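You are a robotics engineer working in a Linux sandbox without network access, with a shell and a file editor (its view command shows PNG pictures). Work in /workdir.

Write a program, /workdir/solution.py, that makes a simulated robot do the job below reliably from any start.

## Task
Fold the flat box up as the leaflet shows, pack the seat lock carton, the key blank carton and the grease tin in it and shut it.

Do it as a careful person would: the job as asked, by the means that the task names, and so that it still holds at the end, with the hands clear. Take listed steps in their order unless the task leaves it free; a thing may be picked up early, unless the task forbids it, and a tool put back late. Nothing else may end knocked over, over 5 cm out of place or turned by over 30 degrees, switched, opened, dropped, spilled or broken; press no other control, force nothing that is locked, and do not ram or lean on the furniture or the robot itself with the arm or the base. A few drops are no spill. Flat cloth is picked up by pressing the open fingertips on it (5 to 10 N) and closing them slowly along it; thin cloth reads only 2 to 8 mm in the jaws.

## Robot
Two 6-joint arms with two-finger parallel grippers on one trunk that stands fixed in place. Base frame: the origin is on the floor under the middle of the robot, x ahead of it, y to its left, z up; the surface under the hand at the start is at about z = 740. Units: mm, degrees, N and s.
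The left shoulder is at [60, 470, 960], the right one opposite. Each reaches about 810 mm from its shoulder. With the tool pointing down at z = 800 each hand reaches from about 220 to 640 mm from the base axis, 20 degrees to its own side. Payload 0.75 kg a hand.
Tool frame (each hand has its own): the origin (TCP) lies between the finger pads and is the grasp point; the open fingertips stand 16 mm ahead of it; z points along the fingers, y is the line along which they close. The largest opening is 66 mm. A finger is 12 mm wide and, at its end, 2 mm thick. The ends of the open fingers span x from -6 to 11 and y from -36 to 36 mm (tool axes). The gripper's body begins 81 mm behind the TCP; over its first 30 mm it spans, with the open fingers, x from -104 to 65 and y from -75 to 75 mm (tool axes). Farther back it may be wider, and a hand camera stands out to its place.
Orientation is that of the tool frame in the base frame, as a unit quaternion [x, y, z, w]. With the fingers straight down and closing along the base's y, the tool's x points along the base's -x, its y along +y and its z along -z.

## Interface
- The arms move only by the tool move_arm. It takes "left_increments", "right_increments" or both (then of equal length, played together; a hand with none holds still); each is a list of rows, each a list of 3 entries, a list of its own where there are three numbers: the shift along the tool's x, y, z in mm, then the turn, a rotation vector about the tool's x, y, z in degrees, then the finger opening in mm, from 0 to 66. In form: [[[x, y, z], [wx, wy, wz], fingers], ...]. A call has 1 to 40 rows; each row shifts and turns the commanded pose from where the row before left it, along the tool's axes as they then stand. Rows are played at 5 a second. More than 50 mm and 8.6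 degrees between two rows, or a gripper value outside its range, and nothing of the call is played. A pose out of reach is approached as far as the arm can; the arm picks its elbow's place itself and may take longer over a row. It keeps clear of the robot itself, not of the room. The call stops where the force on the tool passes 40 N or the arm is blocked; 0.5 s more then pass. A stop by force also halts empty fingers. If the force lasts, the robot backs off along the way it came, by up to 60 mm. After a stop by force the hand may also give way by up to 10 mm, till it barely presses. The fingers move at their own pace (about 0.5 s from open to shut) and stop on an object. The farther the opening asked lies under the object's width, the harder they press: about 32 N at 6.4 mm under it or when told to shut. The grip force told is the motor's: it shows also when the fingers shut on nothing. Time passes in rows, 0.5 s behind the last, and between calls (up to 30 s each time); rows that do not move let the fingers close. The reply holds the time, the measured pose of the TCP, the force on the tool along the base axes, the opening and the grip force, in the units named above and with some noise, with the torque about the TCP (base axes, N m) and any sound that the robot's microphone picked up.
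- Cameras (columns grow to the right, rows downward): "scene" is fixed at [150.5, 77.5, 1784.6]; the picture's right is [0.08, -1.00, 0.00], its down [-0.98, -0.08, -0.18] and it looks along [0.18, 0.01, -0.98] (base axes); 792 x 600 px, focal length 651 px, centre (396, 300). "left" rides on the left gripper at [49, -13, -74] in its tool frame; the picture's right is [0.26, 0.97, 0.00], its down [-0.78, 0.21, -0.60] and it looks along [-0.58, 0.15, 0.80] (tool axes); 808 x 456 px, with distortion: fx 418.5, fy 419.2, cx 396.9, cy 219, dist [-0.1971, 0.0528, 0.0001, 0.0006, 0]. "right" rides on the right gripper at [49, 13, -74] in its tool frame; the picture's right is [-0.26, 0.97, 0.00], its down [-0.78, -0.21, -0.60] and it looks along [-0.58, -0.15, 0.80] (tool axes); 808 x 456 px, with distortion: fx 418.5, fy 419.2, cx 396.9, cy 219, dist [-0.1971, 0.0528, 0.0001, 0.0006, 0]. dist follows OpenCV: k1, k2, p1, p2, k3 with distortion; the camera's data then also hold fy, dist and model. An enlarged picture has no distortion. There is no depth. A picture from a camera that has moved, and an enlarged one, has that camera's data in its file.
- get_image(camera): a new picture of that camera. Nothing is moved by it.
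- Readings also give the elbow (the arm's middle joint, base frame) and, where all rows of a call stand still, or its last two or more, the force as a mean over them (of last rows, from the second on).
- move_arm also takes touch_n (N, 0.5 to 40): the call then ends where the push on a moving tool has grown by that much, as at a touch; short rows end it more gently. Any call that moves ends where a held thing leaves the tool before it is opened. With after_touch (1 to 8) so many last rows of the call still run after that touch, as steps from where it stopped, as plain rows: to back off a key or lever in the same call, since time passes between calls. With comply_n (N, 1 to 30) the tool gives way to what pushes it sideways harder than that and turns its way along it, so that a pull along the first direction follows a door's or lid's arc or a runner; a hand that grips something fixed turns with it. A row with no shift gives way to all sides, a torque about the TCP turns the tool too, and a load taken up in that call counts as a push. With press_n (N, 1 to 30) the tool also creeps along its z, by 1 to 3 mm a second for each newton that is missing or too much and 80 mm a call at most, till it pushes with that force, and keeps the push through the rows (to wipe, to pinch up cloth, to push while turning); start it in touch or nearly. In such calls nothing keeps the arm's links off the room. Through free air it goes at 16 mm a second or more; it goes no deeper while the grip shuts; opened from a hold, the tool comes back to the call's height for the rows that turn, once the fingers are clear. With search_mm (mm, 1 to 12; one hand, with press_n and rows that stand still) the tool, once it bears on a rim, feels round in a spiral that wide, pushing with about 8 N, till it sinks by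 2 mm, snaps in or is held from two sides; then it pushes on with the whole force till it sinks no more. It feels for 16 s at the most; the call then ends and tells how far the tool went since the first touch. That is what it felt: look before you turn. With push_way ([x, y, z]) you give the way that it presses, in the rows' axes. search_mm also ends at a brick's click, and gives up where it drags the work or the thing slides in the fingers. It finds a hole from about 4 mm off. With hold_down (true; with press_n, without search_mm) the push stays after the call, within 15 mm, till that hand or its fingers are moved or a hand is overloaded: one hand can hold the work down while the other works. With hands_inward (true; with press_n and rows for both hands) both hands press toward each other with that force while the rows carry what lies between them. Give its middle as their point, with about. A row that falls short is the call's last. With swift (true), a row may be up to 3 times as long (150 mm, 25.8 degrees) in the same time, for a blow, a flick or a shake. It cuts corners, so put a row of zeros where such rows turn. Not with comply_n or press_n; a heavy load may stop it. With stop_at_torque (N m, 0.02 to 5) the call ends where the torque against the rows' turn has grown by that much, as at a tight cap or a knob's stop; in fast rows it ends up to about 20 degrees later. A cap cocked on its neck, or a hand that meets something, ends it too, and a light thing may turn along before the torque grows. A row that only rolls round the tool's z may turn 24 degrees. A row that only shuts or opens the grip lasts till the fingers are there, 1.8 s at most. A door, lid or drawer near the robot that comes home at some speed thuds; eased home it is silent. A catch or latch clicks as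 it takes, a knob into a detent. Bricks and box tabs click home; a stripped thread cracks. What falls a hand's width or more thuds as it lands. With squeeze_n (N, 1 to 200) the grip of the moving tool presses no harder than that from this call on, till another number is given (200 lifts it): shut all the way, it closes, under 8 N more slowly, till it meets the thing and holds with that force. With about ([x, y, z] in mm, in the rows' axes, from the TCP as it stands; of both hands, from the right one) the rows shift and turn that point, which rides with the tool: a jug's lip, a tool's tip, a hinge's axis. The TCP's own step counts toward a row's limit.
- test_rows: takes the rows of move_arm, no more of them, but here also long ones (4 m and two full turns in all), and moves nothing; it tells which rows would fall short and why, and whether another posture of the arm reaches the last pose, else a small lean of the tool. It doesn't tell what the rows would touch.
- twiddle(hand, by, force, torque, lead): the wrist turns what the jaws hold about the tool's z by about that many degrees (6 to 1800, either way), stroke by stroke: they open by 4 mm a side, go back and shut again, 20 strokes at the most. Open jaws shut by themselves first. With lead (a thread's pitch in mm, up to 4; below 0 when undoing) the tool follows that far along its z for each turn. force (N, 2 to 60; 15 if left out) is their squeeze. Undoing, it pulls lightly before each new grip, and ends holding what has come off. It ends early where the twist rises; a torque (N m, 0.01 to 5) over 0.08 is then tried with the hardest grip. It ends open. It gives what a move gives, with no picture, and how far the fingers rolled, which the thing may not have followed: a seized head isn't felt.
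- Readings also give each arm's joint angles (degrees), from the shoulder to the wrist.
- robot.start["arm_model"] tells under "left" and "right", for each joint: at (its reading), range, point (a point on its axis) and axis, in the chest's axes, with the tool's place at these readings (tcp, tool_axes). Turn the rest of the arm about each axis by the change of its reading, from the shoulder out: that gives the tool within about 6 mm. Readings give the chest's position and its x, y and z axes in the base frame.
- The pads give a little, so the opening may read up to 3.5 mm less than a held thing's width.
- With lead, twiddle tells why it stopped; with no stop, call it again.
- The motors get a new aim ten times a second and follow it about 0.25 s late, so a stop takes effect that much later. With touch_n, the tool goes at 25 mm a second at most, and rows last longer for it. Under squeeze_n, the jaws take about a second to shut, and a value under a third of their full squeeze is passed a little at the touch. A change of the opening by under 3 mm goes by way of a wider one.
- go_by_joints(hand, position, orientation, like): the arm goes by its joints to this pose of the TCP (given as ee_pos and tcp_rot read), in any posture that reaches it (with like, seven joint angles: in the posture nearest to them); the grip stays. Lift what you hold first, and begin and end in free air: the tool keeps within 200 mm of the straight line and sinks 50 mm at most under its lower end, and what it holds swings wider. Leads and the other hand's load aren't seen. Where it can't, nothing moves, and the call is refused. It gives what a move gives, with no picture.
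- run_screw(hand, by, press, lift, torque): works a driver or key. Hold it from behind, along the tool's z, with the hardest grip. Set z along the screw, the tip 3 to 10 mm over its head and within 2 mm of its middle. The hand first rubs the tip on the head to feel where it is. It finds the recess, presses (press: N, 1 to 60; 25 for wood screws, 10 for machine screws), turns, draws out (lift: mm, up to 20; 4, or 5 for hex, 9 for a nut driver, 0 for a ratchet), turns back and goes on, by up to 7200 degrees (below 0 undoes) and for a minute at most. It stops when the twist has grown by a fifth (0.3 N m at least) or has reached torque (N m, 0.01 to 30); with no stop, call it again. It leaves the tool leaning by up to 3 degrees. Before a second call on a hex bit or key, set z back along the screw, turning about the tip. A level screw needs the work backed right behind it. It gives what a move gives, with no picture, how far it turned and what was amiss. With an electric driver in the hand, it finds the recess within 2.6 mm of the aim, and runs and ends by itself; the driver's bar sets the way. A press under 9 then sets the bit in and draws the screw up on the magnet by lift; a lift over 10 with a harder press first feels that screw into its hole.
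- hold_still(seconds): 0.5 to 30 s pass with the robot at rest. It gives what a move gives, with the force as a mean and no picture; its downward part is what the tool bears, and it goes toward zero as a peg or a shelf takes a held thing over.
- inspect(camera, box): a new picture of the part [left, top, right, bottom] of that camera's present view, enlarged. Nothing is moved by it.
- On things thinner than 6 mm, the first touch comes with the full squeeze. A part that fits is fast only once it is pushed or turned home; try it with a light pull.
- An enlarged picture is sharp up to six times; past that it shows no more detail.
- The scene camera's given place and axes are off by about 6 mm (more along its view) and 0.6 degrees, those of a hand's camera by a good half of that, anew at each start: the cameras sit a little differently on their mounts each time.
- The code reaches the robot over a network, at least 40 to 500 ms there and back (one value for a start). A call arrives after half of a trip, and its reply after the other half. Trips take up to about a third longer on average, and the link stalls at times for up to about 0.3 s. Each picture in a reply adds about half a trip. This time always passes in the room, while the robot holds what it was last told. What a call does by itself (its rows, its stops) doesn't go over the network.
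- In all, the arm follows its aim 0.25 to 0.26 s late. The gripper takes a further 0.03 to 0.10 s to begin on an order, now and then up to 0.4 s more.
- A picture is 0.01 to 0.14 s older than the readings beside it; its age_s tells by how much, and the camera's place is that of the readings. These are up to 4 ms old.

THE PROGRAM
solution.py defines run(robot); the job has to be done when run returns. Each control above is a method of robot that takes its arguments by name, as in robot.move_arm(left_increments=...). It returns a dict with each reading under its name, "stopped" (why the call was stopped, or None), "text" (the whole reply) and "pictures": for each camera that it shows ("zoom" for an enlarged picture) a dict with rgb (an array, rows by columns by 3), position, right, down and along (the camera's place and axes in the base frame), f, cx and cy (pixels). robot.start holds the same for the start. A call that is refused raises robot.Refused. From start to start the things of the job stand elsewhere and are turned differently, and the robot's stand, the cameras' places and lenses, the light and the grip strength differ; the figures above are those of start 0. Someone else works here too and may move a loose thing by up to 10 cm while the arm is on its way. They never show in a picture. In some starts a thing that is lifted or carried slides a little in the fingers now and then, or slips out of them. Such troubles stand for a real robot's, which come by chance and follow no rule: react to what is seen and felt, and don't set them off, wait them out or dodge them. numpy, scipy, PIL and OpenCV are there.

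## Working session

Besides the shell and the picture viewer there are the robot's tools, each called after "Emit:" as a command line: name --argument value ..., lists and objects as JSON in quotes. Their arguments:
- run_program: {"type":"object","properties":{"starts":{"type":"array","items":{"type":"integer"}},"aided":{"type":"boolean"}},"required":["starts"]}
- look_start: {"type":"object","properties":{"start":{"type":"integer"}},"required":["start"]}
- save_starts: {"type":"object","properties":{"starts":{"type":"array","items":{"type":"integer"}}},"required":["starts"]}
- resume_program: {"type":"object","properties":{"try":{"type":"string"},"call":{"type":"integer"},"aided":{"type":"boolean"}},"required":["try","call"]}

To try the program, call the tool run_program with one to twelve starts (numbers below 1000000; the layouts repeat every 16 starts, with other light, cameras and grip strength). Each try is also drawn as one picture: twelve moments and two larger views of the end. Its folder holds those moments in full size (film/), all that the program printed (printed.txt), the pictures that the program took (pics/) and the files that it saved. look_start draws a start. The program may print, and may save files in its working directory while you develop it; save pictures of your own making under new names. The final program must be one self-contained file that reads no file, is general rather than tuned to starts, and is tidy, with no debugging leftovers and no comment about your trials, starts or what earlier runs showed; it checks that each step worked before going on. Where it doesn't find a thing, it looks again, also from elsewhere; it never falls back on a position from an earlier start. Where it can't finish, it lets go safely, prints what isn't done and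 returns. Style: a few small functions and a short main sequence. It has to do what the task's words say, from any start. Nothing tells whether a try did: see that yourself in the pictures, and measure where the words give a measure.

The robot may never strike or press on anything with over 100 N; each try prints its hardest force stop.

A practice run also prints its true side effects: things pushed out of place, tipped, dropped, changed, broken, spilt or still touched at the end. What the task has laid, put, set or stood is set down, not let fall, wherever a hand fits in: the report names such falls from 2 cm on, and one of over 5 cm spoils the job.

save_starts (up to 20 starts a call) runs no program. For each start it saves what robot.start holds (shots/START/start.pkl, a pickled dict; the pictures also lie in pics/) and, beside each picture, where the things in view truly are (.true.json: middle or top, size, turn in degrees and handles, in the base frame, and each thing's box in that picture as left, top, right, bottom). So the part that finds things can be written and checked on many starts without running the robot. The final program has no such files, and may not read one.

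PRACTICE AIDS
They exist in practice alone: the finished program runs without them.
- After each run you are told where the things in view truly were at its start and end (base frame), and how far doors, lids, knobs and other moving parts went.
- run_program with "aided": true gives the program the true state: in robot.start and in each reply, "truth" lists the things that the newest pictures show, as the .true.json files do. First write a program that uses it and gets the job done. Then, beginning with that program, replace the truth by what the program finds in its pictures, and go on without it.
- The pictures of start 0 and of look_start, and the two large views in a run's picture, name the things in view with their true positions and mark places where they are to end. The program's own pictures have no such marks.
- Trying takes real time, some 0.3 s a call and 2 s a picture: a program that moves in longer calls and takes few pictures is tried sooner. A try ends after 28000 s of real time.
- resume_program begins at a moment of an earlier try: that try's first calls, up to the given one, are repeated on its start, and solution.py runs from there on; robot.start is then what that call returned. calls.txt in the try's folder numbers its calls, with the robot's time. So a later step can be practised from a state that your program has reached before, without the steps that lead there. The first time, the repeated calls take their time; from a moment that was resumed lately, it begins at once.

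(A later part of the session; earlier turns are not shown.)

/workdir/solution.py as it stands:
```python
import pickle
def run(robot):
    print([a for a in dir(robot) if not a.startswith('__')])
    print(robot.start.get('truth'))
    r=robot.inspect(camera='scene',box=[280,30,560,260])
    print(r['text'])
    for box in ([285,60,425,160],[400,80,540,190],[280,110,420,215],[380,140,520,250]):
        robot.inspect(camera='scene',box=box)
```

Emit:
run_program --starts '[8]' --aided true

```text
start 8: the program ran to its end; ended at 0 s after 5 calls; force stops 0; side effects: none; picture: runs/002_start8/film.png
truly, at the start (base frame, mm): flat box middle [412.0, -2.0, 741.0], turned 19.0 degrees; seat lock carton middle [446.0, -297.0, 751.0], turned -120.0 degrees; flat box inside top [411.0, 0.0, 743.0], turned 19.0 degrees; key blank carton middle [338.0, -325.0, 749.0], turned 176.0 degrees; grease tin middle [439.0, 394.0, 750.0], turned -37.0 degrees; flat box left back ear middle [282.0, 51.0, 741.0], turned to 0.0 degrees (shut 90.0, open 0.0); flat box left lid wing middle [262.0, 140.0, 741.0], turned to 0.0 degrees (shut 90.0, open 0.0); flat box left front ear middle [344.0, -126.0, 741.0], turned to -0.0 degrees (shut 90.0, open 0.0); flat box back wall middle [381.0, 86.0, 741.0], turned to -0.0 degrees (shut 90.0, open 0.0); flat box lid middle [352.0, 169.0, 741.0], turned to 0.0 degrees (shut 90.0, open 0.0); flat box left side middle [312.0, -36.0, 741.0], turned to -0.0 degrees (shut 90.0, open 0.0); flat box lid flap middle [324.0, 247.0, 741.0], turned to 0.0 degrees (shut 90.0, open 0.0); flat box inner wall middle [460.0, -139.0, 741.0], turned to 0.0 degrees (shut 90.0, open 0.0); flat box wall top middle [451.0, -114.0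, 741.0], turned to -0.0 degrees (shut 90.0, open 0.0); flat box front wall middle [442.0, -89.0, 741.0], turned to -0.0 degrees (shut 90.0, open 0.0); flat box right lid wing middle [440.0, 203.0, 741.0], turned to 0.0 degrees (shut 90.0, open 0.0)
truly, at the end (base frame, mm): flat box middle [412.0, -2.0, 741.0], turned 19.0 degrees; seat lock carton middle [446.0, -297.0, 751.0], turned -120.0 degrees; flat box inside top [411.0, 0.0, 743.0], turned 19.0 degrees; key blank carton middle [338.0, -325.0, 749.0], turned 176.0 degrees; grease tin middle [439.0, 394.0, 750.0], turned -37.0 degrees; flat box left back ear middle [282.0, 51.0, 741.0], turned to 0.0 degrees (shut 90.0, open 0.0); flat box left lid wing middle [262.0, 140.0, 741.0], turned to 0.0 degrees (shut 90.0, open 0.0); flat box left front ear middle [344.0, -126.0, 741.0], turned to -0.0 degrees (shut 90.0, open 0.0); flat box back wall middle [381.0, 86.0, 741.0], turned to -0.0 degrees (shut 90.0, open 0.0); flat box lid middle [352.0, 169.0, 741.0], turned to 0.0 degrees (shut 90.0, open 0.0); flat box left side middle [312.0, -36.0, 741.0], turned to -0.0 degrees (shut 90.0, open 0.0); flat box lid flap middle [324.0, 247.0, 741.0], turned to 0.0 degrees (shut 90.0, open 0.0); flat box inner wall middle [460.0, -139.0, 741.0], turned to 0.0 degrees (shut 90.0, open 0.0); flat box wall top middle [451.0, -114.0, 741.0], turned to -0.0 degrees (shut 90.0, open 0.0); flat box front wall middle [442.0, -89.0, 741.0], turned to -0.0 degrees (shut 90.0, open 0.0); flat box right lid wing middle [440.0, 203.0, 741.0], turned to 0.0 degrees (shut 90.0, open 0.0)
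truly, parts that move: flat box left back ear turns from 90 (shut) to 0 (open) degrees: 0 at the start, 0 to 0 on the way, 0 at the end; flat box left lid wing turns from 90 (shut) to 0 (open) degrees: 0 at the start, 0 to 0 on the way, 0 at the end; flat box left front ear turns from 90 (shut) to 0 (open) degrees: -0 at the start, -0 to -0 on the way, -0 at the end; flat box back wall turns from 90 (shut) to 0 (open) degrees: -0 at the start, -0 to -0 on the way, -0 at the end; flat box lid turns from 90 (shut) to 0 (open) degrees: 0 at the start, 0 to 0 on the way, 0 at the end; flat box left side turns from 90 (shut) to 0 (open) degrees: -0 at the start, -0 to -0 on the way, -0 at the end; flat box lid flap turns from 90 (shut) to 0 (open) degrees: 0 at the start, 0 to 0 on the way, 0 at the end; flat box inner wall turns from 90 (shut) to 0 (open) degrees: 0 at the start, 0 to 0 on the way, 0 at the end
0], 'size': [62.0, 34.0, 18.0], 'yaw': 176.0, 'tilt': 0, 'foot_top_z': [740.0, 758.0]}, {'name': 'grease tin', 'centre': [439.0, 394.0, 750.0], 'size': [44.0, 44.0, 20.0], 'yaw': -37.0, 'tilt': 0, 'foot_top_z': [740.0, 760.0]}, {'name': 'flat box left back ear', 'centre': [282.0, 51.0, 741.0], 'handles': [[284.0, 73.0, 741.0]], 'moves': 'turns', 'axis': [0.94, 0.33, 0.0], 'pivot': [290.0, 25.0, 741.0], 'now': 0.0, 'shut_open': [90.0, 0.0]}, {'name': 'flat box left lid wing', 'centre': [262.0, 140.0, 741.0], 'handles': [[245.0, 146.0, 741.0]], 'moves': 'turns', 'axis': [-0.33, 0.94, 0.0], 'pivot': [279.0, 143.0, 741.0], 'now': 0.0, 'shut_open': [90.0, 0.0]}, {'name': 'flat box left front ear', 'centre': [344.0, -126.0, 741.0], 'handles': [[360.0, -144.0, 741.0]], 'moves': 'turns', 'axis': [-0.94, -0.33, 0.0], 'pivot': [334.0, -99.0, 741.0], 'now': -0.0, 'shut_open': [90.0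, 0.0]}, {'name': 'flat box back wall', 'centre': [381.0, 86.0, 741.0], 'moves': 'turns', 'axis': [0.94, 0.33, 0.0], 'pivot': [389.0, 64.0, 741.0], 'now': -0.0, 'shut_open': [90.0, 0.0]}, {'name': 'flat box lid', 'centre': [352.0, 169.0, 741.0], 'moves': 'turns', 'axis': [0.94, 0.33, 0.0], 'pivot': [373.0, 108.0, 741.0], 'now': 0.0, 'shut_open': [90.0, 0.0]}, {'name': 'flat box left side', 'centre': [312.0, -36.0, 741.0], 'moves': 'turns', 'axis': [-0.33, 0.94, 0.0], 'pivot': [335.0, -29.0, 741.0], 'now': -0.0, 'shut_open': [90.0, 0.0]}, {'name': 'flat box lid flap', 'centre': [324.0, 247.0, 741.0], 'handles': [[320.0, 258.0, 741.0]], 'moves': 'turns', 'axis': [0.94, 0.33, 0.0], 'pivot': [331.0, 229.0, 741.0], 'now': 0.0, 'shut_open': [90.0, 0.0]}, {'name': 'flat box inner wall', 'centre': [460.0, -139.0, 741.0], 'handles': [[465.0, -154.0, 741.0]], 'moves': 'turns', 'axis': [-0.94, -0.33, 0.0], 'pivot': [452.0, -118.0, 741.0], 'now': 0.0, 'shut_open': [90.0, 0.0]}, {'name': 'flat box wall top', 'centre': [451.0, -114.0, 741.0], 'moves': 'turns', 'axis': [-0.94, -0.33, 0.0], 'pivot': [450.0, -111.0, 741.0], 'now': -0.0, 'shut_open': [90.0, 0.0]}, {'name': 'flat box front wall', 'centre': [442.0, -89.0, 741.0], 'moves': 'turns', 'axis': [-0.94, -0.33, 0.0], 'pivot': [434.0, -67.0, 741.0], 'now': -0.0, 'shut_open': [90.0, 0.0]}, {'name': 'flat box right lid wing', 'centre': [440.0, 203.0, 741.0], 'handles': [[449.0, 217.0, 741.0]], 'moves': 'turns', 'axis': [0.33, -0.94, 0.0], 'pivot': [424.0, 194.0, 741.0], 'now': 0.0, 'shut_open': [90.0, 0.0]}]
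2.61 times; it has an f, cx and cy of its own
```

```bash
cd /workdir; ls -R runs/002_start8; head -c 600 runs/002_start8/printed.txt; cat runs/002_start8/calls.txt; cat runs/002_start8/pics/001*json; python3 -c "
from PIL import Image
import glob
for f in sorted(glob.glob('runs/002_start8/pics/*.png')): print(f,Image.open(f).size)"
```

```text
runs/002_start8:
calls.txt
film
film.png
pics
printed.txt
solution.py

runs/002_start8/film:
00_0s.png
01_0s.png
02_0s.png
03_0s.png
04_0s.png
05_0s.png
06_0s.png
07_0s.png
08_0s.png
09_0s.png
10_0s.png
11_0s.png

runs/002_start8/pics:
000_left.json
000_left.png
000_right.json
000_right.png
000_scene.json
000_scene.png
001_zoom.json
001_zoom.png
002_zoom.json
002_zoom.png
003_zoom.json
003_zoom.png
004_zoom.json
004_zoom.png
005_zoom.json
005_zoom.png
['Refused', '_answer', '_n', 'start']
[{'name': 'flat box', 'centre': [412.0, -2.0, 741.0], 'size': [163.0, 138.0, 3.0], 'yaw': 19.0, 'tilt': 0, 'foot_top_z': [740.0, 743.0]}, {'name': 'seat lock carton', 'centre': [446.0, -297.0, 751.0], 'size': [85.0, 42.0, 22.0], 'yaw': -120.0, 'tilt': 0, 'foot_top_z': [740.0, 762.0]}, {'name': 'flat box inside', 'top': [411.0, 0.0, 743.0], 'size': [136.0, 101.0], 'yaw': 19.0}, {'name': 'key blank carton', 'centre': [338.0, -325.0, 749.0], 'size': [62.0, 34.0, 18.0], 'yaw': 176.0, 'tilt': 0, 'foot_top_z': [740.0, 758.0]}, {'name': 'grease tin', 'centre': [41 0.1 s inspect
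2 0.2 s inspect
3 0.3 s inspect
4 0.3 s inspect
5 0.5 s inspect
{"position": [-2.4, -33.1, 2087.6], "right": [0.167, -0.986, 0.0], "down": [-0.9316, -0.1578, -0.3275], "along": [0.3229, 0.0547, -0.9449], "f": 2150.2, "cx": 333.4, "cy": 704.3, "age_s": 0.068}runs/002_start8/pics/000_left.png (808, 456)
runs/002_start8/pics/000_right.png (808, 456)
runs/002_start8/pics/000_scene.png (792, 600)
runs/002_start8/pics/001_zoom.png (792, 600)
runs/002_start8/pics/002_zoom.png (792, 600)
runs/002_start8/pics/003_zoom.png (792, 600)
runs/002_start8/pics/004_zoom.png (792, 600)
runs/002_start8/pics/005_zoom.png (792, 600)
```

```bash
cd /workdir; python3 -c "
from PIL import Image
W=Image.new('RGB',(792*2,1200))
for i in range(4):
    W.paste(Image.open(f'runs/002_start8/pics/00{i+2}_zoom.png'),((i%2)*792,(i//2)*600))
W.save('pics/leaf.png')"
```

```text
(no output)
```

View /workdir/pics/leaf.png

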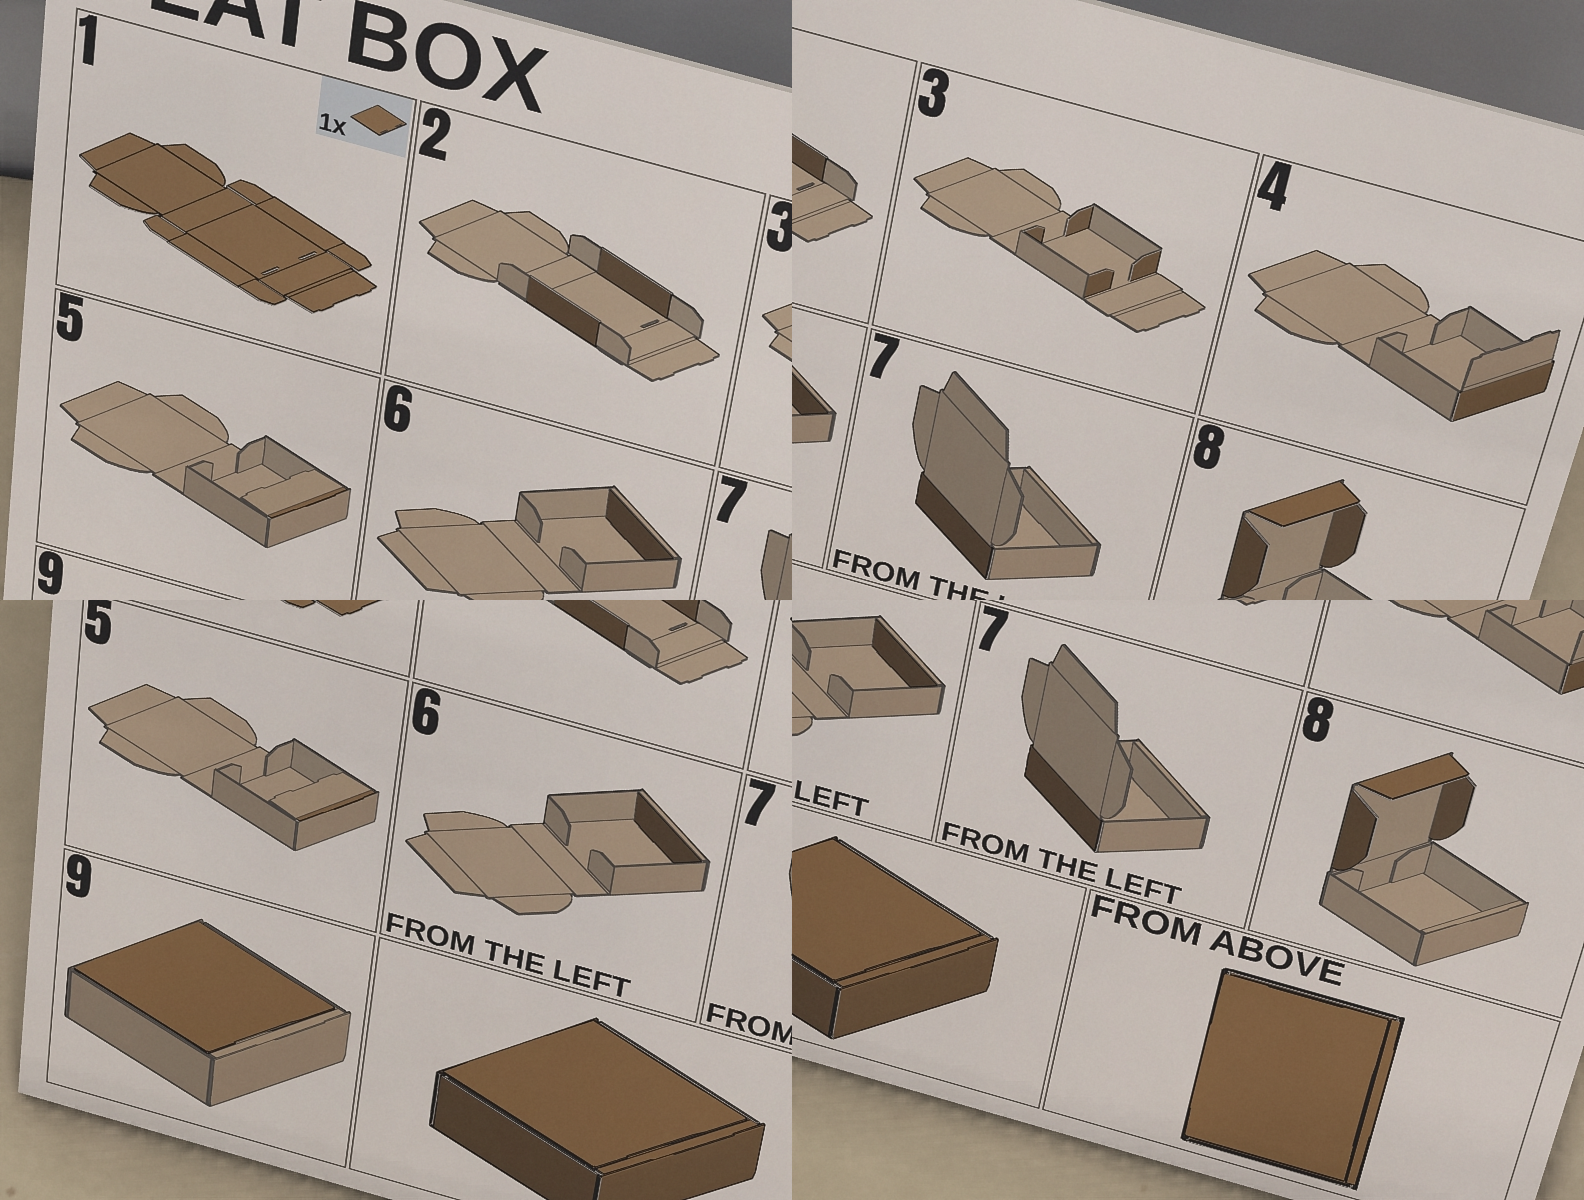

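View /workdir/runs/002_start8/film.png

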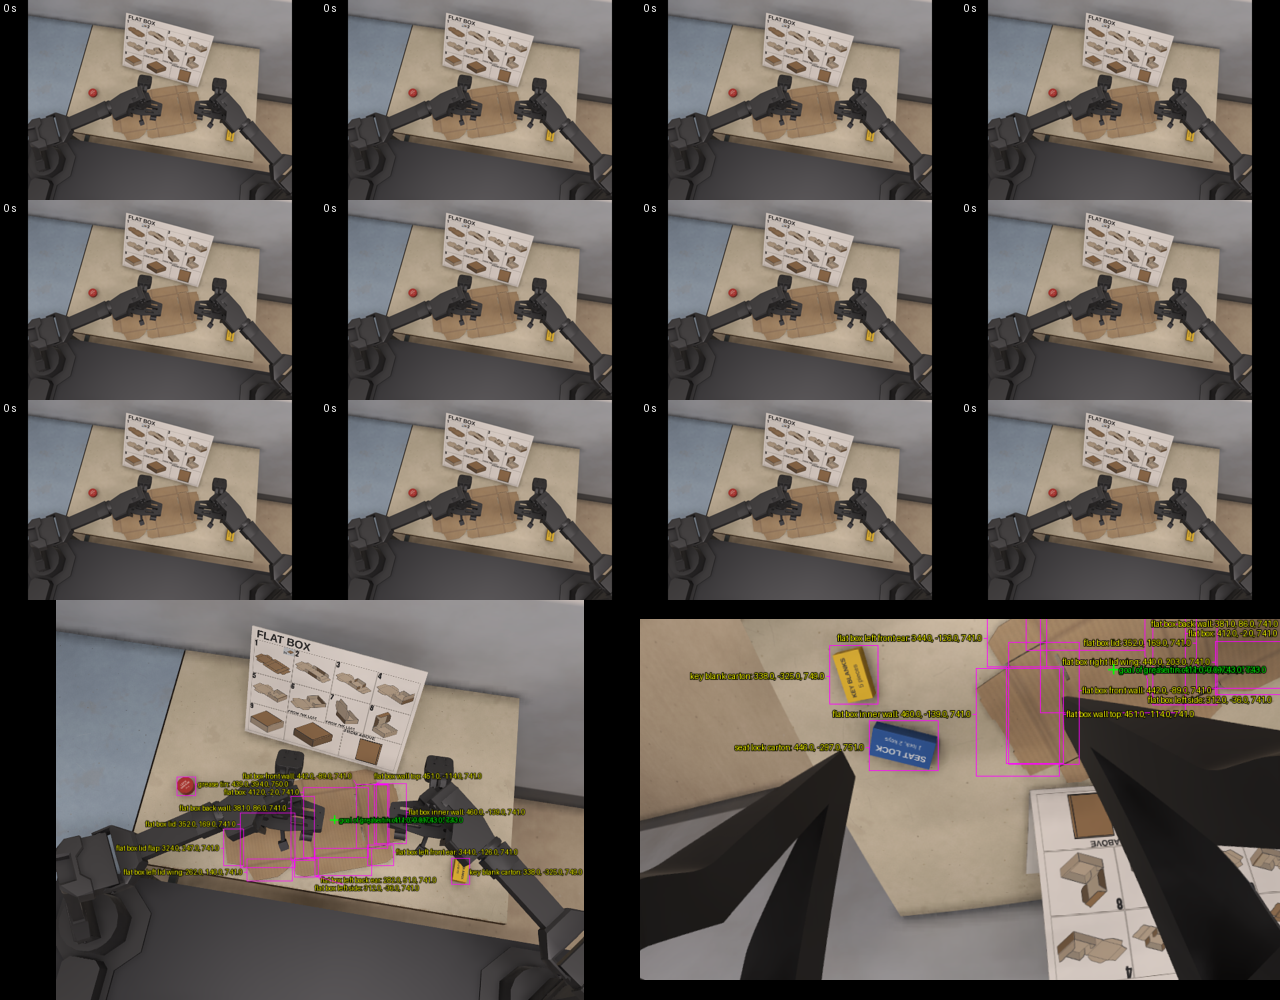

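```bash
cd /workdir; cat > geo.py <<'E'
import json,pickle,numpy as np,collections
acc=collections.defaultdict(lambda: collections.defaultdict(list))
for s in range(16):
    T={}
    for c in ('scene','left','right'):
        for t in json.load(open(f'shots/{s}/pics/000_{c}.true.json'))['things']: T[t['name']]=t
    b=T['flat box']; 
    # refine yaw with far pivots
    a=np.radians(b['yaw']); c=np.array(b['centre'])
    if 'flat box lid flap' in T and 'flat box inner wall' in T:
        d=np.array(T['flat box lid flap']['pivot'])-T['flat box inner wall']['pivot']; a=np.arctan2(d[1],d[0])-np.pi/2
    R=np.array([[np.cos(a),-np.sin(a),0],[np.sin(a),np.cos(a),0],[0,0,1]])
    for n,t in T.items():
        if 'pivot' in t:
            acc[n]['pivot'].append(R.T@(np.array(t['pivot'])-c)); acc[n]['centre'].append(R.T@(np.array(t['centre'])-c)); acc[n]['axis'].append(R.T@t['axis'])
            if 'handles' in t: acc[n]['h'].append(R.T@(np.array(t['handles'][0])-c))
np.set_printoptions(precision=1,suppress=True)
for n,v in sorted(acc.items()): print(n,len(v['pivot']),{k:np.mean(x,0) for k,x in v.items()}, np.std(v['pivot'],0))
E
python3 geo.py
cat > lib0.py <<'E'
import numpy as np, cv2, time, pickle
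from scipy.spatial.transform import Rotation as Rot
np.set_printoptions(precision=1,suppress=True,linewidth=200)
def rot(v): return Rot.from_rotvec(np.radians(v)).as_matrix()
def rotvec(R): return np.degrees(Rot.from_matrix(R).as_rotvec())
DOWN=np.diag([-1.,1,-1])
class Bot:
    def __init__(s,robot):
        s.r=robot; s.last=robot.start
        s.cmd={h:s.pose(h) for h in ('left','right')}; s.w={h:robot.start[h+'_width'] for h in s.cmd}
    def pose(s,h): return np.array(s.last[h+'_ee_pos'],float),Rot.from_quat(s.last[h+'_tcp_rot']).as_matrix()
    def rows(s,h,p,R,w,n):
        p0,R0=s.cmd[h]; rv=rotvec(R0.T@R)/n; out=[]; Rc=R0
        for i in range(n):
            out.append([(Rc.T@(p-p0)/n).tolist(),rv.tolist(),float(w)]); Rc=Rc@rot(rv)
        return out
    def go(s,step=25,turn=7,**kw):
        tg={h:kw.pop(h) for h in ('left','right') if h in kw}; n=1
        for h,(p,R,w) in tg.items():
            n=max(n,np.linalg.norm(np.array(p)-s.cmd[h][0])/step,np.linalg.norm(rotvec(s.cmd[h][1].T@R))/turn)
        n=int(np.ceil(n))
        a={h+'_increments':s.rows(h,np.array(p,float),R,w,n) for h,(p,R,w) in tg.items()}
        s.last=s.r.move_arm(**a,**kw)
        for h,(p,R,w) in tg.items(): s.cmd[h]=(np.array(p,float),R); s.w[h]=w
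        return s.last
    def rep(s,h,tag=''):
        p,R=s.pose(h); print(tag,h,'pos',p,'err',p-s.cmd[h][0],'rot',rotvec(R@s.cmd[h][1].T),'F',s.last[h+'_wrist_force'],'w',s.last[h+'_width'],s.last['stopped'])
E
cat lib0.py > solution.py; cat >> solution.py <<'E'
def run(robot):
    b=Bot(robot)
    r=b.go(left=([250,480,1000],DOWN,66),right=([250,-480,1000],DOWN,66))
    print(r['text']); print(r.keys(), r['pictures'].keys())
    b.rep('left');b.rep('right')
    for i in range(3):
        b.go(left=([250,480,1000],DOWN,66)); b.rep('left')
    r=robot.get_image(camera='scene'); print(r['text'],r.keys())
    for box in ([200,180,540,380],[210,190,380,380],[340,180,520,370]):
        robot.inspect(camera='scene',box=box)
    # show the gripper to the scene camera
    side=rot([0,-90,0])@DOWN
    for w in (66,0):
        b.go(right=([450,-150,1050],rot([0,0,60])@side,w)); b.rep('right')
        robot.get_image(camera='scene'); robot.get_image(camera='right')
        robot.inspect(camera='scene',box=[420,120,700,330])
    for w in (0,66):
        b.go(right=([450,-150,1050],rot([0,0,60])@side@rot([0,0,90]),w)); b.rep('right')
        robot.inspect(camera='scene',box=[420,120,700,330])
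E
```

```text
flat box back wall 16 {'pivot': array([ 0.1, 69.2,  0. ]), 'centre': array([ 0. , 92.7,  0. ]), 'axis': array([1., 0., 0.])} [0.4 0.5 0. ]
flat box front wall 14 {'pivot': array([ -0. , -69.1,   0. ]), 'centre': array([ -0.1, -92.7,   0. ]), 'axis': array([-1., -0.,  0.])} [0.4 0.5 0. ]
flat box inner wall 12 {'pivot': array([  -0. , -122.9,    0. ]), 'centre': array([  -0. , -146.2,    0. ]), 'axis': array([-1., -0.,  0.]), 'h': array([  -0. , -161.3,    0. ])} [0.4 0.4 0. ]
flat box left back ear 13 {'pivot': array([-105.7,   65.8,    0. ]), 'centre': array([-104.9,   92.2,    0. ]), 'axis': array([1., 0., 0.]), 'h': array([-95.5, 112.2,   0. ])} [0.5 0.5 0. ]
flat box left front ear 14 {'pivot': array([-105.8,  -65.7,    0. ]), 'centre': array([-105.1,  -95. ,    0. ]), 'axis': array([-1., -0.,  0.]), 'h': array([ -95.7, -117.7,    0. ])} [0.3 0.4 0. ]
flat box left lid wing 14 {'pivot': array([-76.9, 180.4,   0. ]), 'centre': array([-94.6, 183.3,   0. ]), 'axis': array([-0.,  1.,  0.]), 'h': array([-108.,  194.,    0.])} [0.7 0.4 0. ]
flat box left side 14 {'pivot': array([-81.5,   0. ,   0. ]), 'centre': array([-105.1,    0. ,    0. ]), 'axis': array([-0.,  1.,  0.])} [0.4 0.4 0. ]
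flat box lid 15 {'pivot': array([  0.1, 116.2,   0. ]), 'centre': array([  0. , 180.3,   0. ]), 'axis': array([1., 0., 0.])} [0.6 0.3 0. ]
flat box lid flap 13 {'pivot': array([  0.2, 244. ,   0. ]), 'centre': array([ -0.1, 263. ,   0. ]), 'axis': array([1., 0., 0.]), 'h': array([  0. , 275.1,   0. ])} [0.8 0.5 0. ]
flat box right back ear 10 {'pivot': array([105.9,  65.7,   0. ]), 'centre': array([105.2,  92.1,   0. ]), 'axis': array([ 1., -0.,  0.]), 'h': array([101. , 112.2,   0. ])} [0.4 0.5 0. ]
flat box right front ear 9 {'pivot': array([105.9, -65.8,   0. ]), 'centre': array([105.1, -95.3,   0. ]), 'axis': array([-1.,  0.,  0.]), 'h': array([ 100.8, -117.9,    0. ])} [0.5 0.6 0. ]
flat box right lid wing 12 {'pivot': array([ 76.9, 180.6,   0. ]), 'centre': array([ 94.6, 183.3,   0. ]), 'axis': array([ 0., -1.,  0.]), 'h': array([107.9, 194.3,   0. ])} [0.7 0.6 0. ]
flat box right side 7 {'pivot': array([81.6, -0.2,  0. ]), 'centre': array([105.4,  -0.3,   0. ]), 'axis': array([-0., -1.,  0.])} [0.5 0.3 0. ]
flat box wall top 13 {'pivot': array([  -0., -116.,    0.]), 'centre': array([  -0.2, -119.6,    0. ]), 'axis': array([-1., -0.,  0.])} [0.3 0.5 0. ]
```

Emit:
run_program --starts '[0]' --aided true

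```text
start 0: the program ran to its end; ended at 18 s after 20 calls; force stops 0; side effects: none; picture: runs/003_start0/film.png
truly, at the start (base frame, mm): flat box middle [374.0, 86.0, 741.0], turned 9.0 degrees; seat lock carton middle [328.0, -274.0, 751.0], turned -96.0 degrees; flat box inside top [374.0, 88.0, 743.0], turned 9.0 degrees; key blank carton middle [487.0, -122.0, 749.0], turned 166.0 degrees; grease tin middle [358.0, 450.0, 750.0], turned -23.0 degrees; flat box inner wall middle [397.0, -58.0, 741.0], turned to 0.0 degrees (shut 90.0, open 0.0); flat box wall top middle [393.0, -32.0, 741.0], turned to -0.0 degrees (shut 90.0, open 0.0); flat box left front ear middle [285.0, -24.0, 741.0], turned to -0.0 degrees (shut 90.0, open 0.0); flat box front wall middle [389.0, -5.0, 741.0], turned to -0.0 degrees (shut 90.0, open 0.0); flat box lid middle [345.0, 264.0, 741.0], turned to 0.0 degrees (shut 90.0, open 0.0); flat box back wall middle [359.0, 178.0, 741.0], turned to -0.0 degrees (shut 90.0, open 0.0); flat box left side middle [270.0, 70.0, 741.0], turned to -0.0 degrees (shut 90.0, open 0.0); flat box right front ear middle [493.0, 9.0, 741.0], turned to -0.0 degrees (shut 90.0, open 0.0); flat box right lid wing middle [438.0, 282.0, 741.0], turned to 0.0 degrees (shut 90.0, open 0.0); flat box left lid wing middle [251.0, 252.0, 741.0], turned to 0.0 degrees (shut 90.0, open 0.0); flat box right back ear middle [463.0, 194.0, 741.0], turned to 0.0 degrees (shut 90.0, open 0.0)
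truly, at the end (base frame, mm): flat box middle [374.0, 86.0, 741.0], turned 9.0 degrees; seat lock carton middle [328.0, -274.0, 751.0], turned -96.0 degrees; flat box inside top [374.0, 88.0, 743.0], turned 9.0 degrees; key blank carton middle [487.0, -122.0, 749.0], turned 166.0 degrees; grease tin middle [358.0, 450.0, 750.0], turned -23.0 degrees; flat box lid flap middle [332.0, 346.0, 741.0], turned to 0.0 degrees (shut 90.0, open 0.0); flat box inner wall middle [397.0, -58.0, 741.0], turned to 0.0 degrees (shut 90.0, open 0.0); flat box wall top middle [393.0, -32.0, 741.0], turned to -0.0 degrees (shut 90.0, open 0.0); flat box front wall middle [389.0, -5.0, 741.0], turned to -0.0 degrees (shut 90.0, open 0.0); flat box left lid wing middle [251.0, 252.0, 741.0], turned to 0.0 degrees (shut 90.0, open 0.0); flat box right front ear middle [493.0, 9.0, 741.0], turned to -0.0 degrees (shut 90.0, open 0.0); flat box lid middle [345.0, 264.0, 741.0], turned to 0.0 degrees (shut 90.0, open 0.0); flat box left front ear middle [285.0, -24.0, 741.0], turned to -0.0 degrees (shut 90.0, open 0.0); flat box right lid wing middle [438.0, 282.0, 741.0], turned to 0.0 degrees (shut 90.0, open 0.0); box leaflet middle [670.0, 75.0, 873.0], turned -90.0 degrees; flat box right side middle [478.0, 103.0, 741.0], turned to -0.0 degrees (shut 90.0, open 0.0)
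truly, parts that move: flat box inner wall turns from 90 (shut) to 0 (open) degrees: 0 at the start, 0 to 0 on the way, 0 at the end; flat box wall top turns from 90 (shut) to 0 (open) degrees: -0 at the start, -0 to -0 on the way, -0 at the end; flat box left front ear turns from 90 (shut) to 0 (open) degrees: -0 at the start, -0 to -0 on the way, -0 at the end; flat box front wall turns from 90 (shut) to 0 (open) degrees: -0 at the start, -0 to -0 on the way, -0 at the end; flat box lid turns from 90 (shut) to 0 (open) degrees: 0 at the start, 0 to 0 on the way, 0 at the end; flat box back wall turns from 90 (shut) to 0 (open) degrees: -0 at the start, -0 to -0 on the way, -0 at the end; flat box left side turns from 90 (shut) to 0 (open) degrees: -0 at the start, -0 to -0 on the way, -0 at the end; flat box right front ear turns from 90 (shut) to 0 (open) degrees: -0 at the start, -0 to -0 on the way, -0 at the end
clock: 4.1
left_ee_pos: [251.0, 478.8, 1000.5]
left_tcp_rot: [0.0, 1.0, -0.005, -0.003]
left_wrist_force: [7.0, 0.0, 3.8]
left_torque: [0.05, 0.23, -0.04]
left_width: 65.9
left_grip_force: 0.1
left_joint angles: [-3.3, -31.1, 0.0, 130.2, 0.6, 81.2, -3.3]
left_elbow: [-44.0, 464.0, 1248.0]
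right_ee_pos: [251.1, -478.8, 998.1]
right_tcp_rot: [0.001, 1.0, 0.005, 0.002]
right_wrist_force: [7.3, -0.7, 1.4]
right_torque: [-0.1, -0.26, 0.0]
right_width: 65.9
right_grip_force: 0.1
right_joint angles: [-3.3, -31.4, 0.0, 130.8, 0.6, 80.4, -3.4]
right_elbow: [-44.9, -464.0, 1247.0]
left joints allow a turn about the tool's z of: [170.0, -170.0]
right joints allow a turn about the tool's z of: [180.0, -170.0]
chest position: [0.1, 0.0, 960.0]
chest axes: [[1.0, 0.0, 0.0], [0.0, 1.0, 0.0], [0.0, 0.0, 1.0]]
dict_keys(['stopped', 'text', 'clock', 'left_ee_pos', 'left_tcp_rot', 'left_wrist_force', 'left_torque', 'left_width', 'left_grip_force', 'left_joint angles', 'left_elbow', 'right_ee_pos', 'right_tcp_rot', 'right_wrist_force', 'right_torque', 'right_width', 'right_grip_force', 'right_joint angles', 'right_elbow', "left joints allow a turn about the tool's z of", "right joints allow a turn about the tool's z of", 'chest position', 'chest axes', 'truth', 'pictures']) dict_keys([])
 left pos [ 251.   478.8 1000.5] err [ 1.  -1.2  0.5] rot [-0.6  0.3  0. ] F [7.0, 0.0, 3.8] w 65.9 None
 right pos [ 251.1 -478.8  998.1] err [ 1.1  1.2 -1.9] rot [ 0.6 -0.2 -0.1] F [7.3, -0.7, 1.4] w 65.9 None
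 left pos [ 250.8  478.8 1000.7] err [ 0.8 -1.2  0.7] rot [-0.6  0.1  0. ] F [6.6, 0.9, 3.8] w 65.9 None
 left pos [ 250.7  478.8 1000.6] err [ 0.7 -1.2  0.6] rot [-0.6  0.1  0. ] F [5.6, 0.0, 3.6] w 65.9 None
 left pos [ 250.7  478.8 1000.5] err [ 0.7 -1.2  0.5] rot [-0.6  0.1  0. ] F [5.9, 0.4, 2.5] w 65.9 None
taken dict_keys(['stopped', 'text', 'taken', 'truth', 'pictures'])
 right pos [ 448.9 -153.4 1049.7] err [-1.1 -3.4 -0.3] rot [-0.1  0.3 -0.4] F [-6.5, -2.9, 2.2] w 65.9 None
 right pos [ 449.2 -151.8 1049.9] err [-0.8 -1.8 -0.1] rot [ 0.2  0.4 -0.1] F [-5.0, -3.1, 0.5] w 0.0 None
 right pos [ 449.7 -151.3 1050.6] err [-0.3 -1.3  0.6] rot [ 0.2 -0.1 -0.2] F [-2.0, -1.7, -0.6] w 0.0 None
 right pos [ 449.8 -151.4 1050.4] err [-0.2 -1.4  0.4] rot [ 0.3  0.2 -0.3] F [-0.1, -1.2, -0.5] w 65.9 None
```

```bash
cd /workdir; ls runs/003_start0/pics | grep png; cat > mont.py <<'E'
import sys
from PIL import Image
def mont(files,out,cols=2,scale=1.0):
    ims=[Image.open(f).convert('RGB') for f in files]
    w=int(max(i.width for i in ims)*scale);h=int(max(i.height for i in ims)*scale)
    W=Image.new('RGB',(w*cols,h*((len(ims)+cols-1)//cols)))
    for k,i in enumerate(ims): W.paste(i.resize((int(i.width*scale),int(i.height*scale)),Image.LANCZOS),((k%cols)*w,(k//cols)*h))
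    W.save(out)
if __name__=='__main__': mont(sys.argv[3:],'/workdir/pics/m.png',int(sys.argv[1]),float(sys.argv[2]))
E
cd runs/003_start0/pics; python3 /workdir/mont.py 2 1 $(ls *zoom.png | sed -n '1p;4,7p') $(ls *right.png | tail -1)
```

```text
000_left.png
000_right.png
000_scene.png
006_scene.png
007_zoom.png
008_zoom.png
009_zoom.png
011_scene.png
012_right.png
013_zoom.png
015_scene.png
016_right.png
017_zoom.png
019_zoom.png
022_zoom.png
```

View /workdir/pics/m.png

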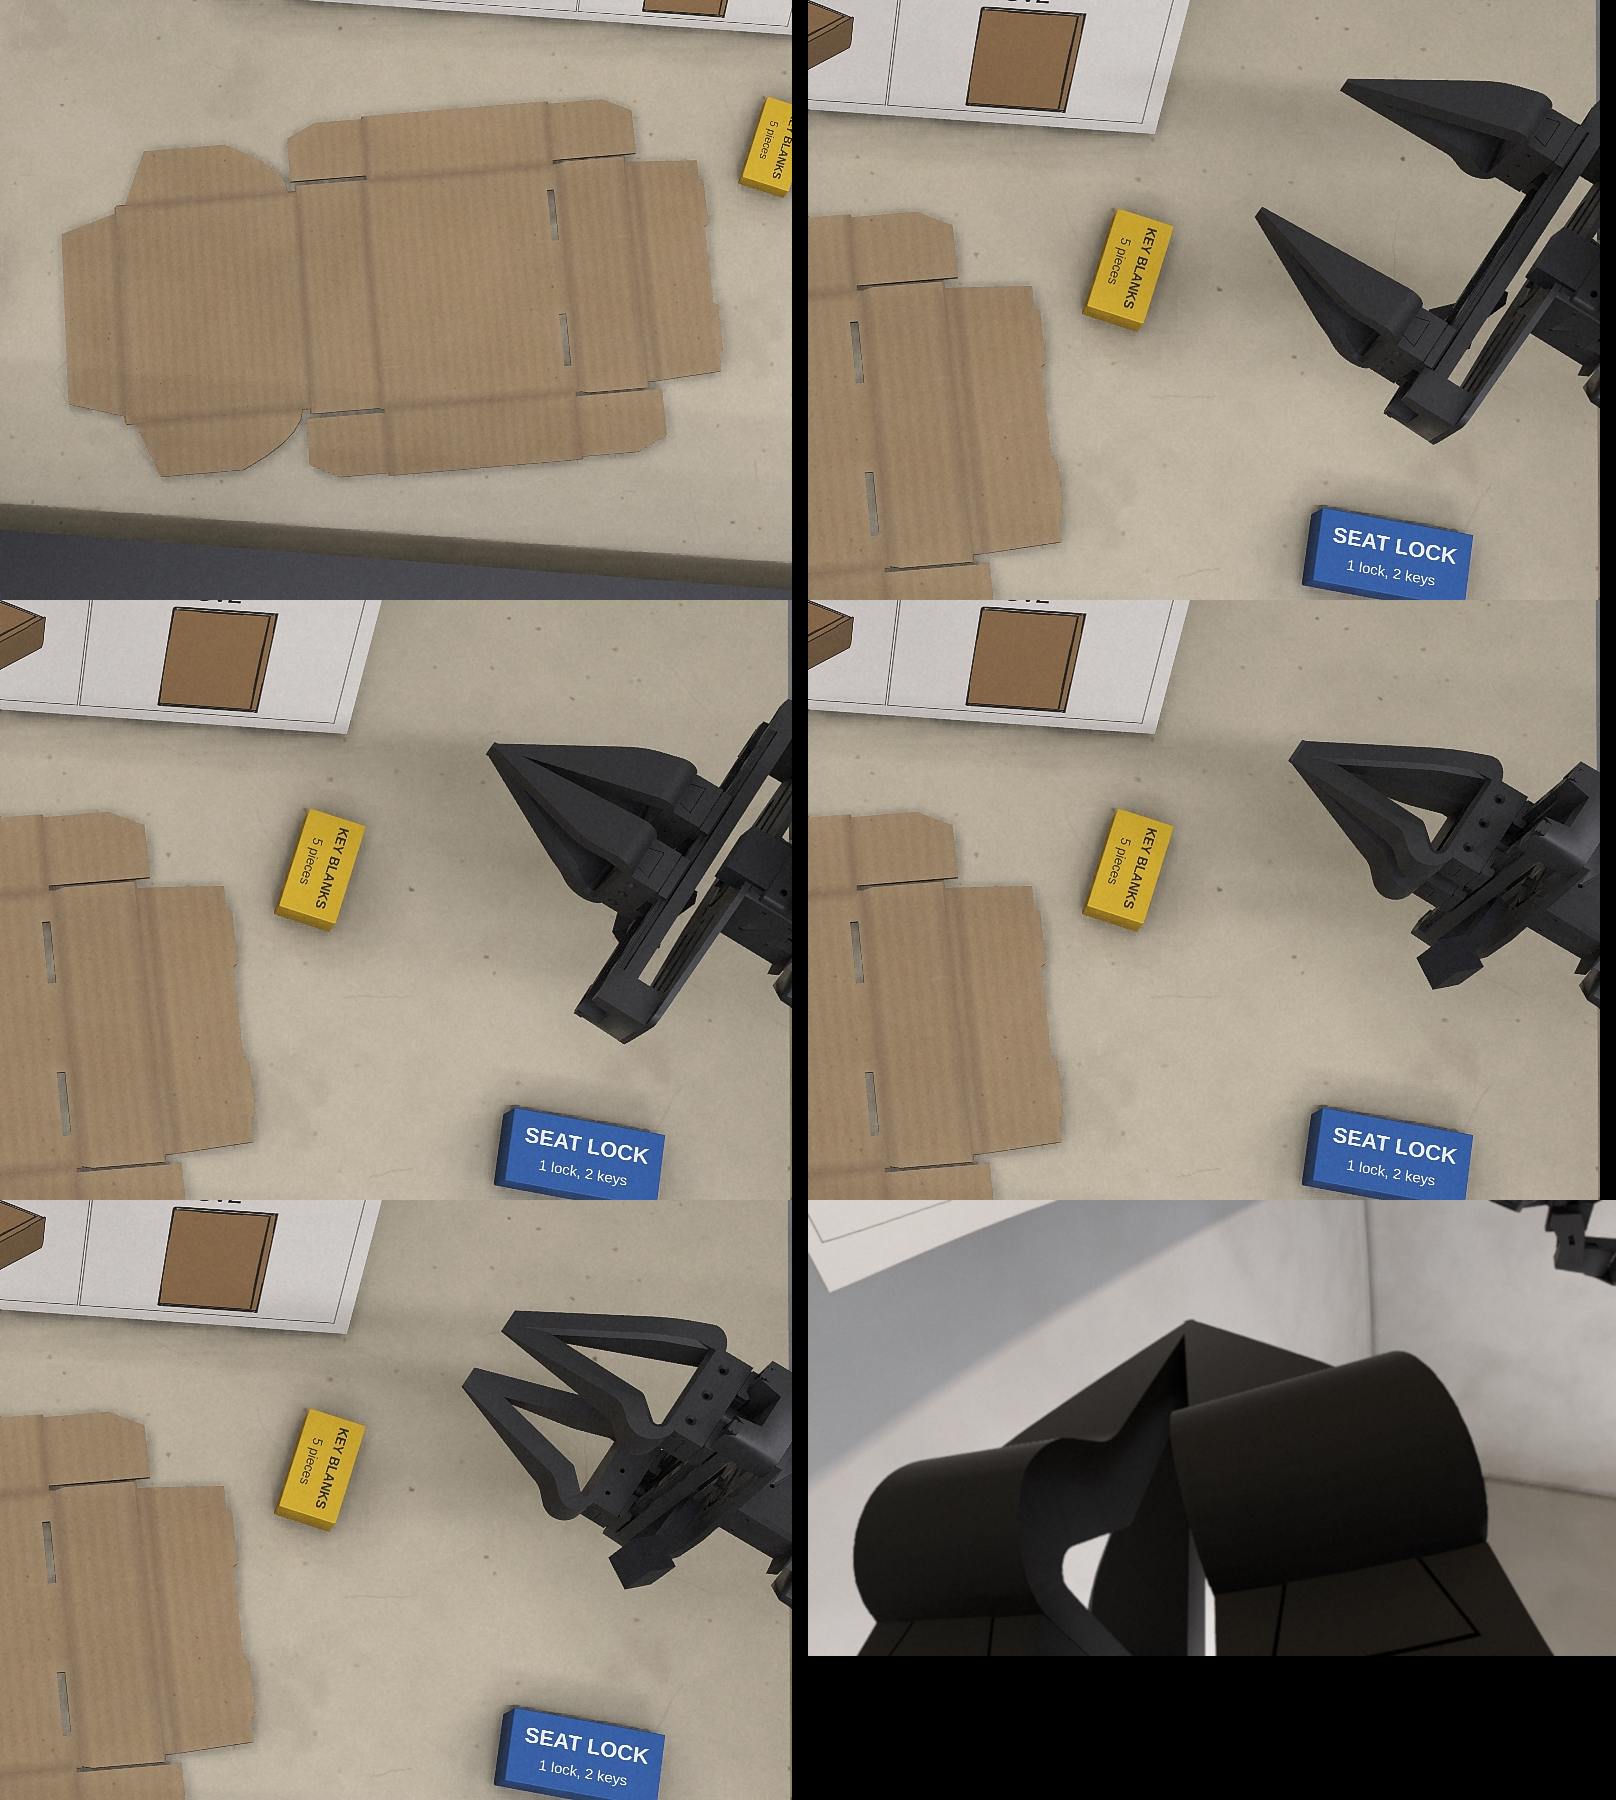

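```bash
cd /workdir; cat > rect0.py <<'E'
import json,numpy as np,cv2
def load(f):
    c=json.load(open(f+'.json')); c={k:(np.array(v) if isinstance(v,list) else v) for k,v in c.items()}; c['rgb']=cv2.imread(f+'.png')[:,:,::-1].copy(); return c
def proj(c,P):
    d=P-c['position']; z=d@c['along']; return np.stack([c['cx']+c['f']*(d@c['right'])/z,c['cy']+c['f']*(d@c['down'])/z],-1)
a=np.radians(9.2);R=np.array([[np.cos(a),-np.sin(a),0],[np.sin(a),np.cos(a),0],[0,0,1]])
S=3.5
ys=np.arange(300,-190,-1/S);xs=np.arange(140,-140,-1/S)
Y,X=np.meshgrid(ys,xs); P=np.stack([X,Y,0*X],-1)@R.T+[374,86,742.8]
out=None
for n in ('007','008','009'):
    c=load(f'runs/003_start0/pics/{n}_zoom'); uv=proj(c,P).astype(np.float32)-.5
    im=cv2.remap(c['rgb'],uv[...,0],uv[...,1],cv2.INTER_CUBIC); ok=(uv[...,0]>2)&(uv[...,0]<790)&(uv[...,1]>2)&(uv[...,1]<597)
    if out is None: out=im
    else: out[ok]=im[ok]
cv2.imwrite('pics/rect_raw.png',out[:,:,::-1])
for y in range(-180,301,20):
    u=int((300-y)*S); cv2.line(out,(u,0),(u,12),(0,0,255),1); cv2.putText(out,str(y),(u-14,26),0,.45,(0,0,255),1)
for x in range(-120,121,20):
    v=int((140-x)*S); cv2.line(out,(0,v),(12,v),(0,0,255),1); cv2.putText(out,str(x),(14,v+4),0,.45,(0,0,255),1)
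cv2.imwrite('pics/m.png',out[:,:,::-1])
E
python3 rect0.py
```

```text
(no output)
```

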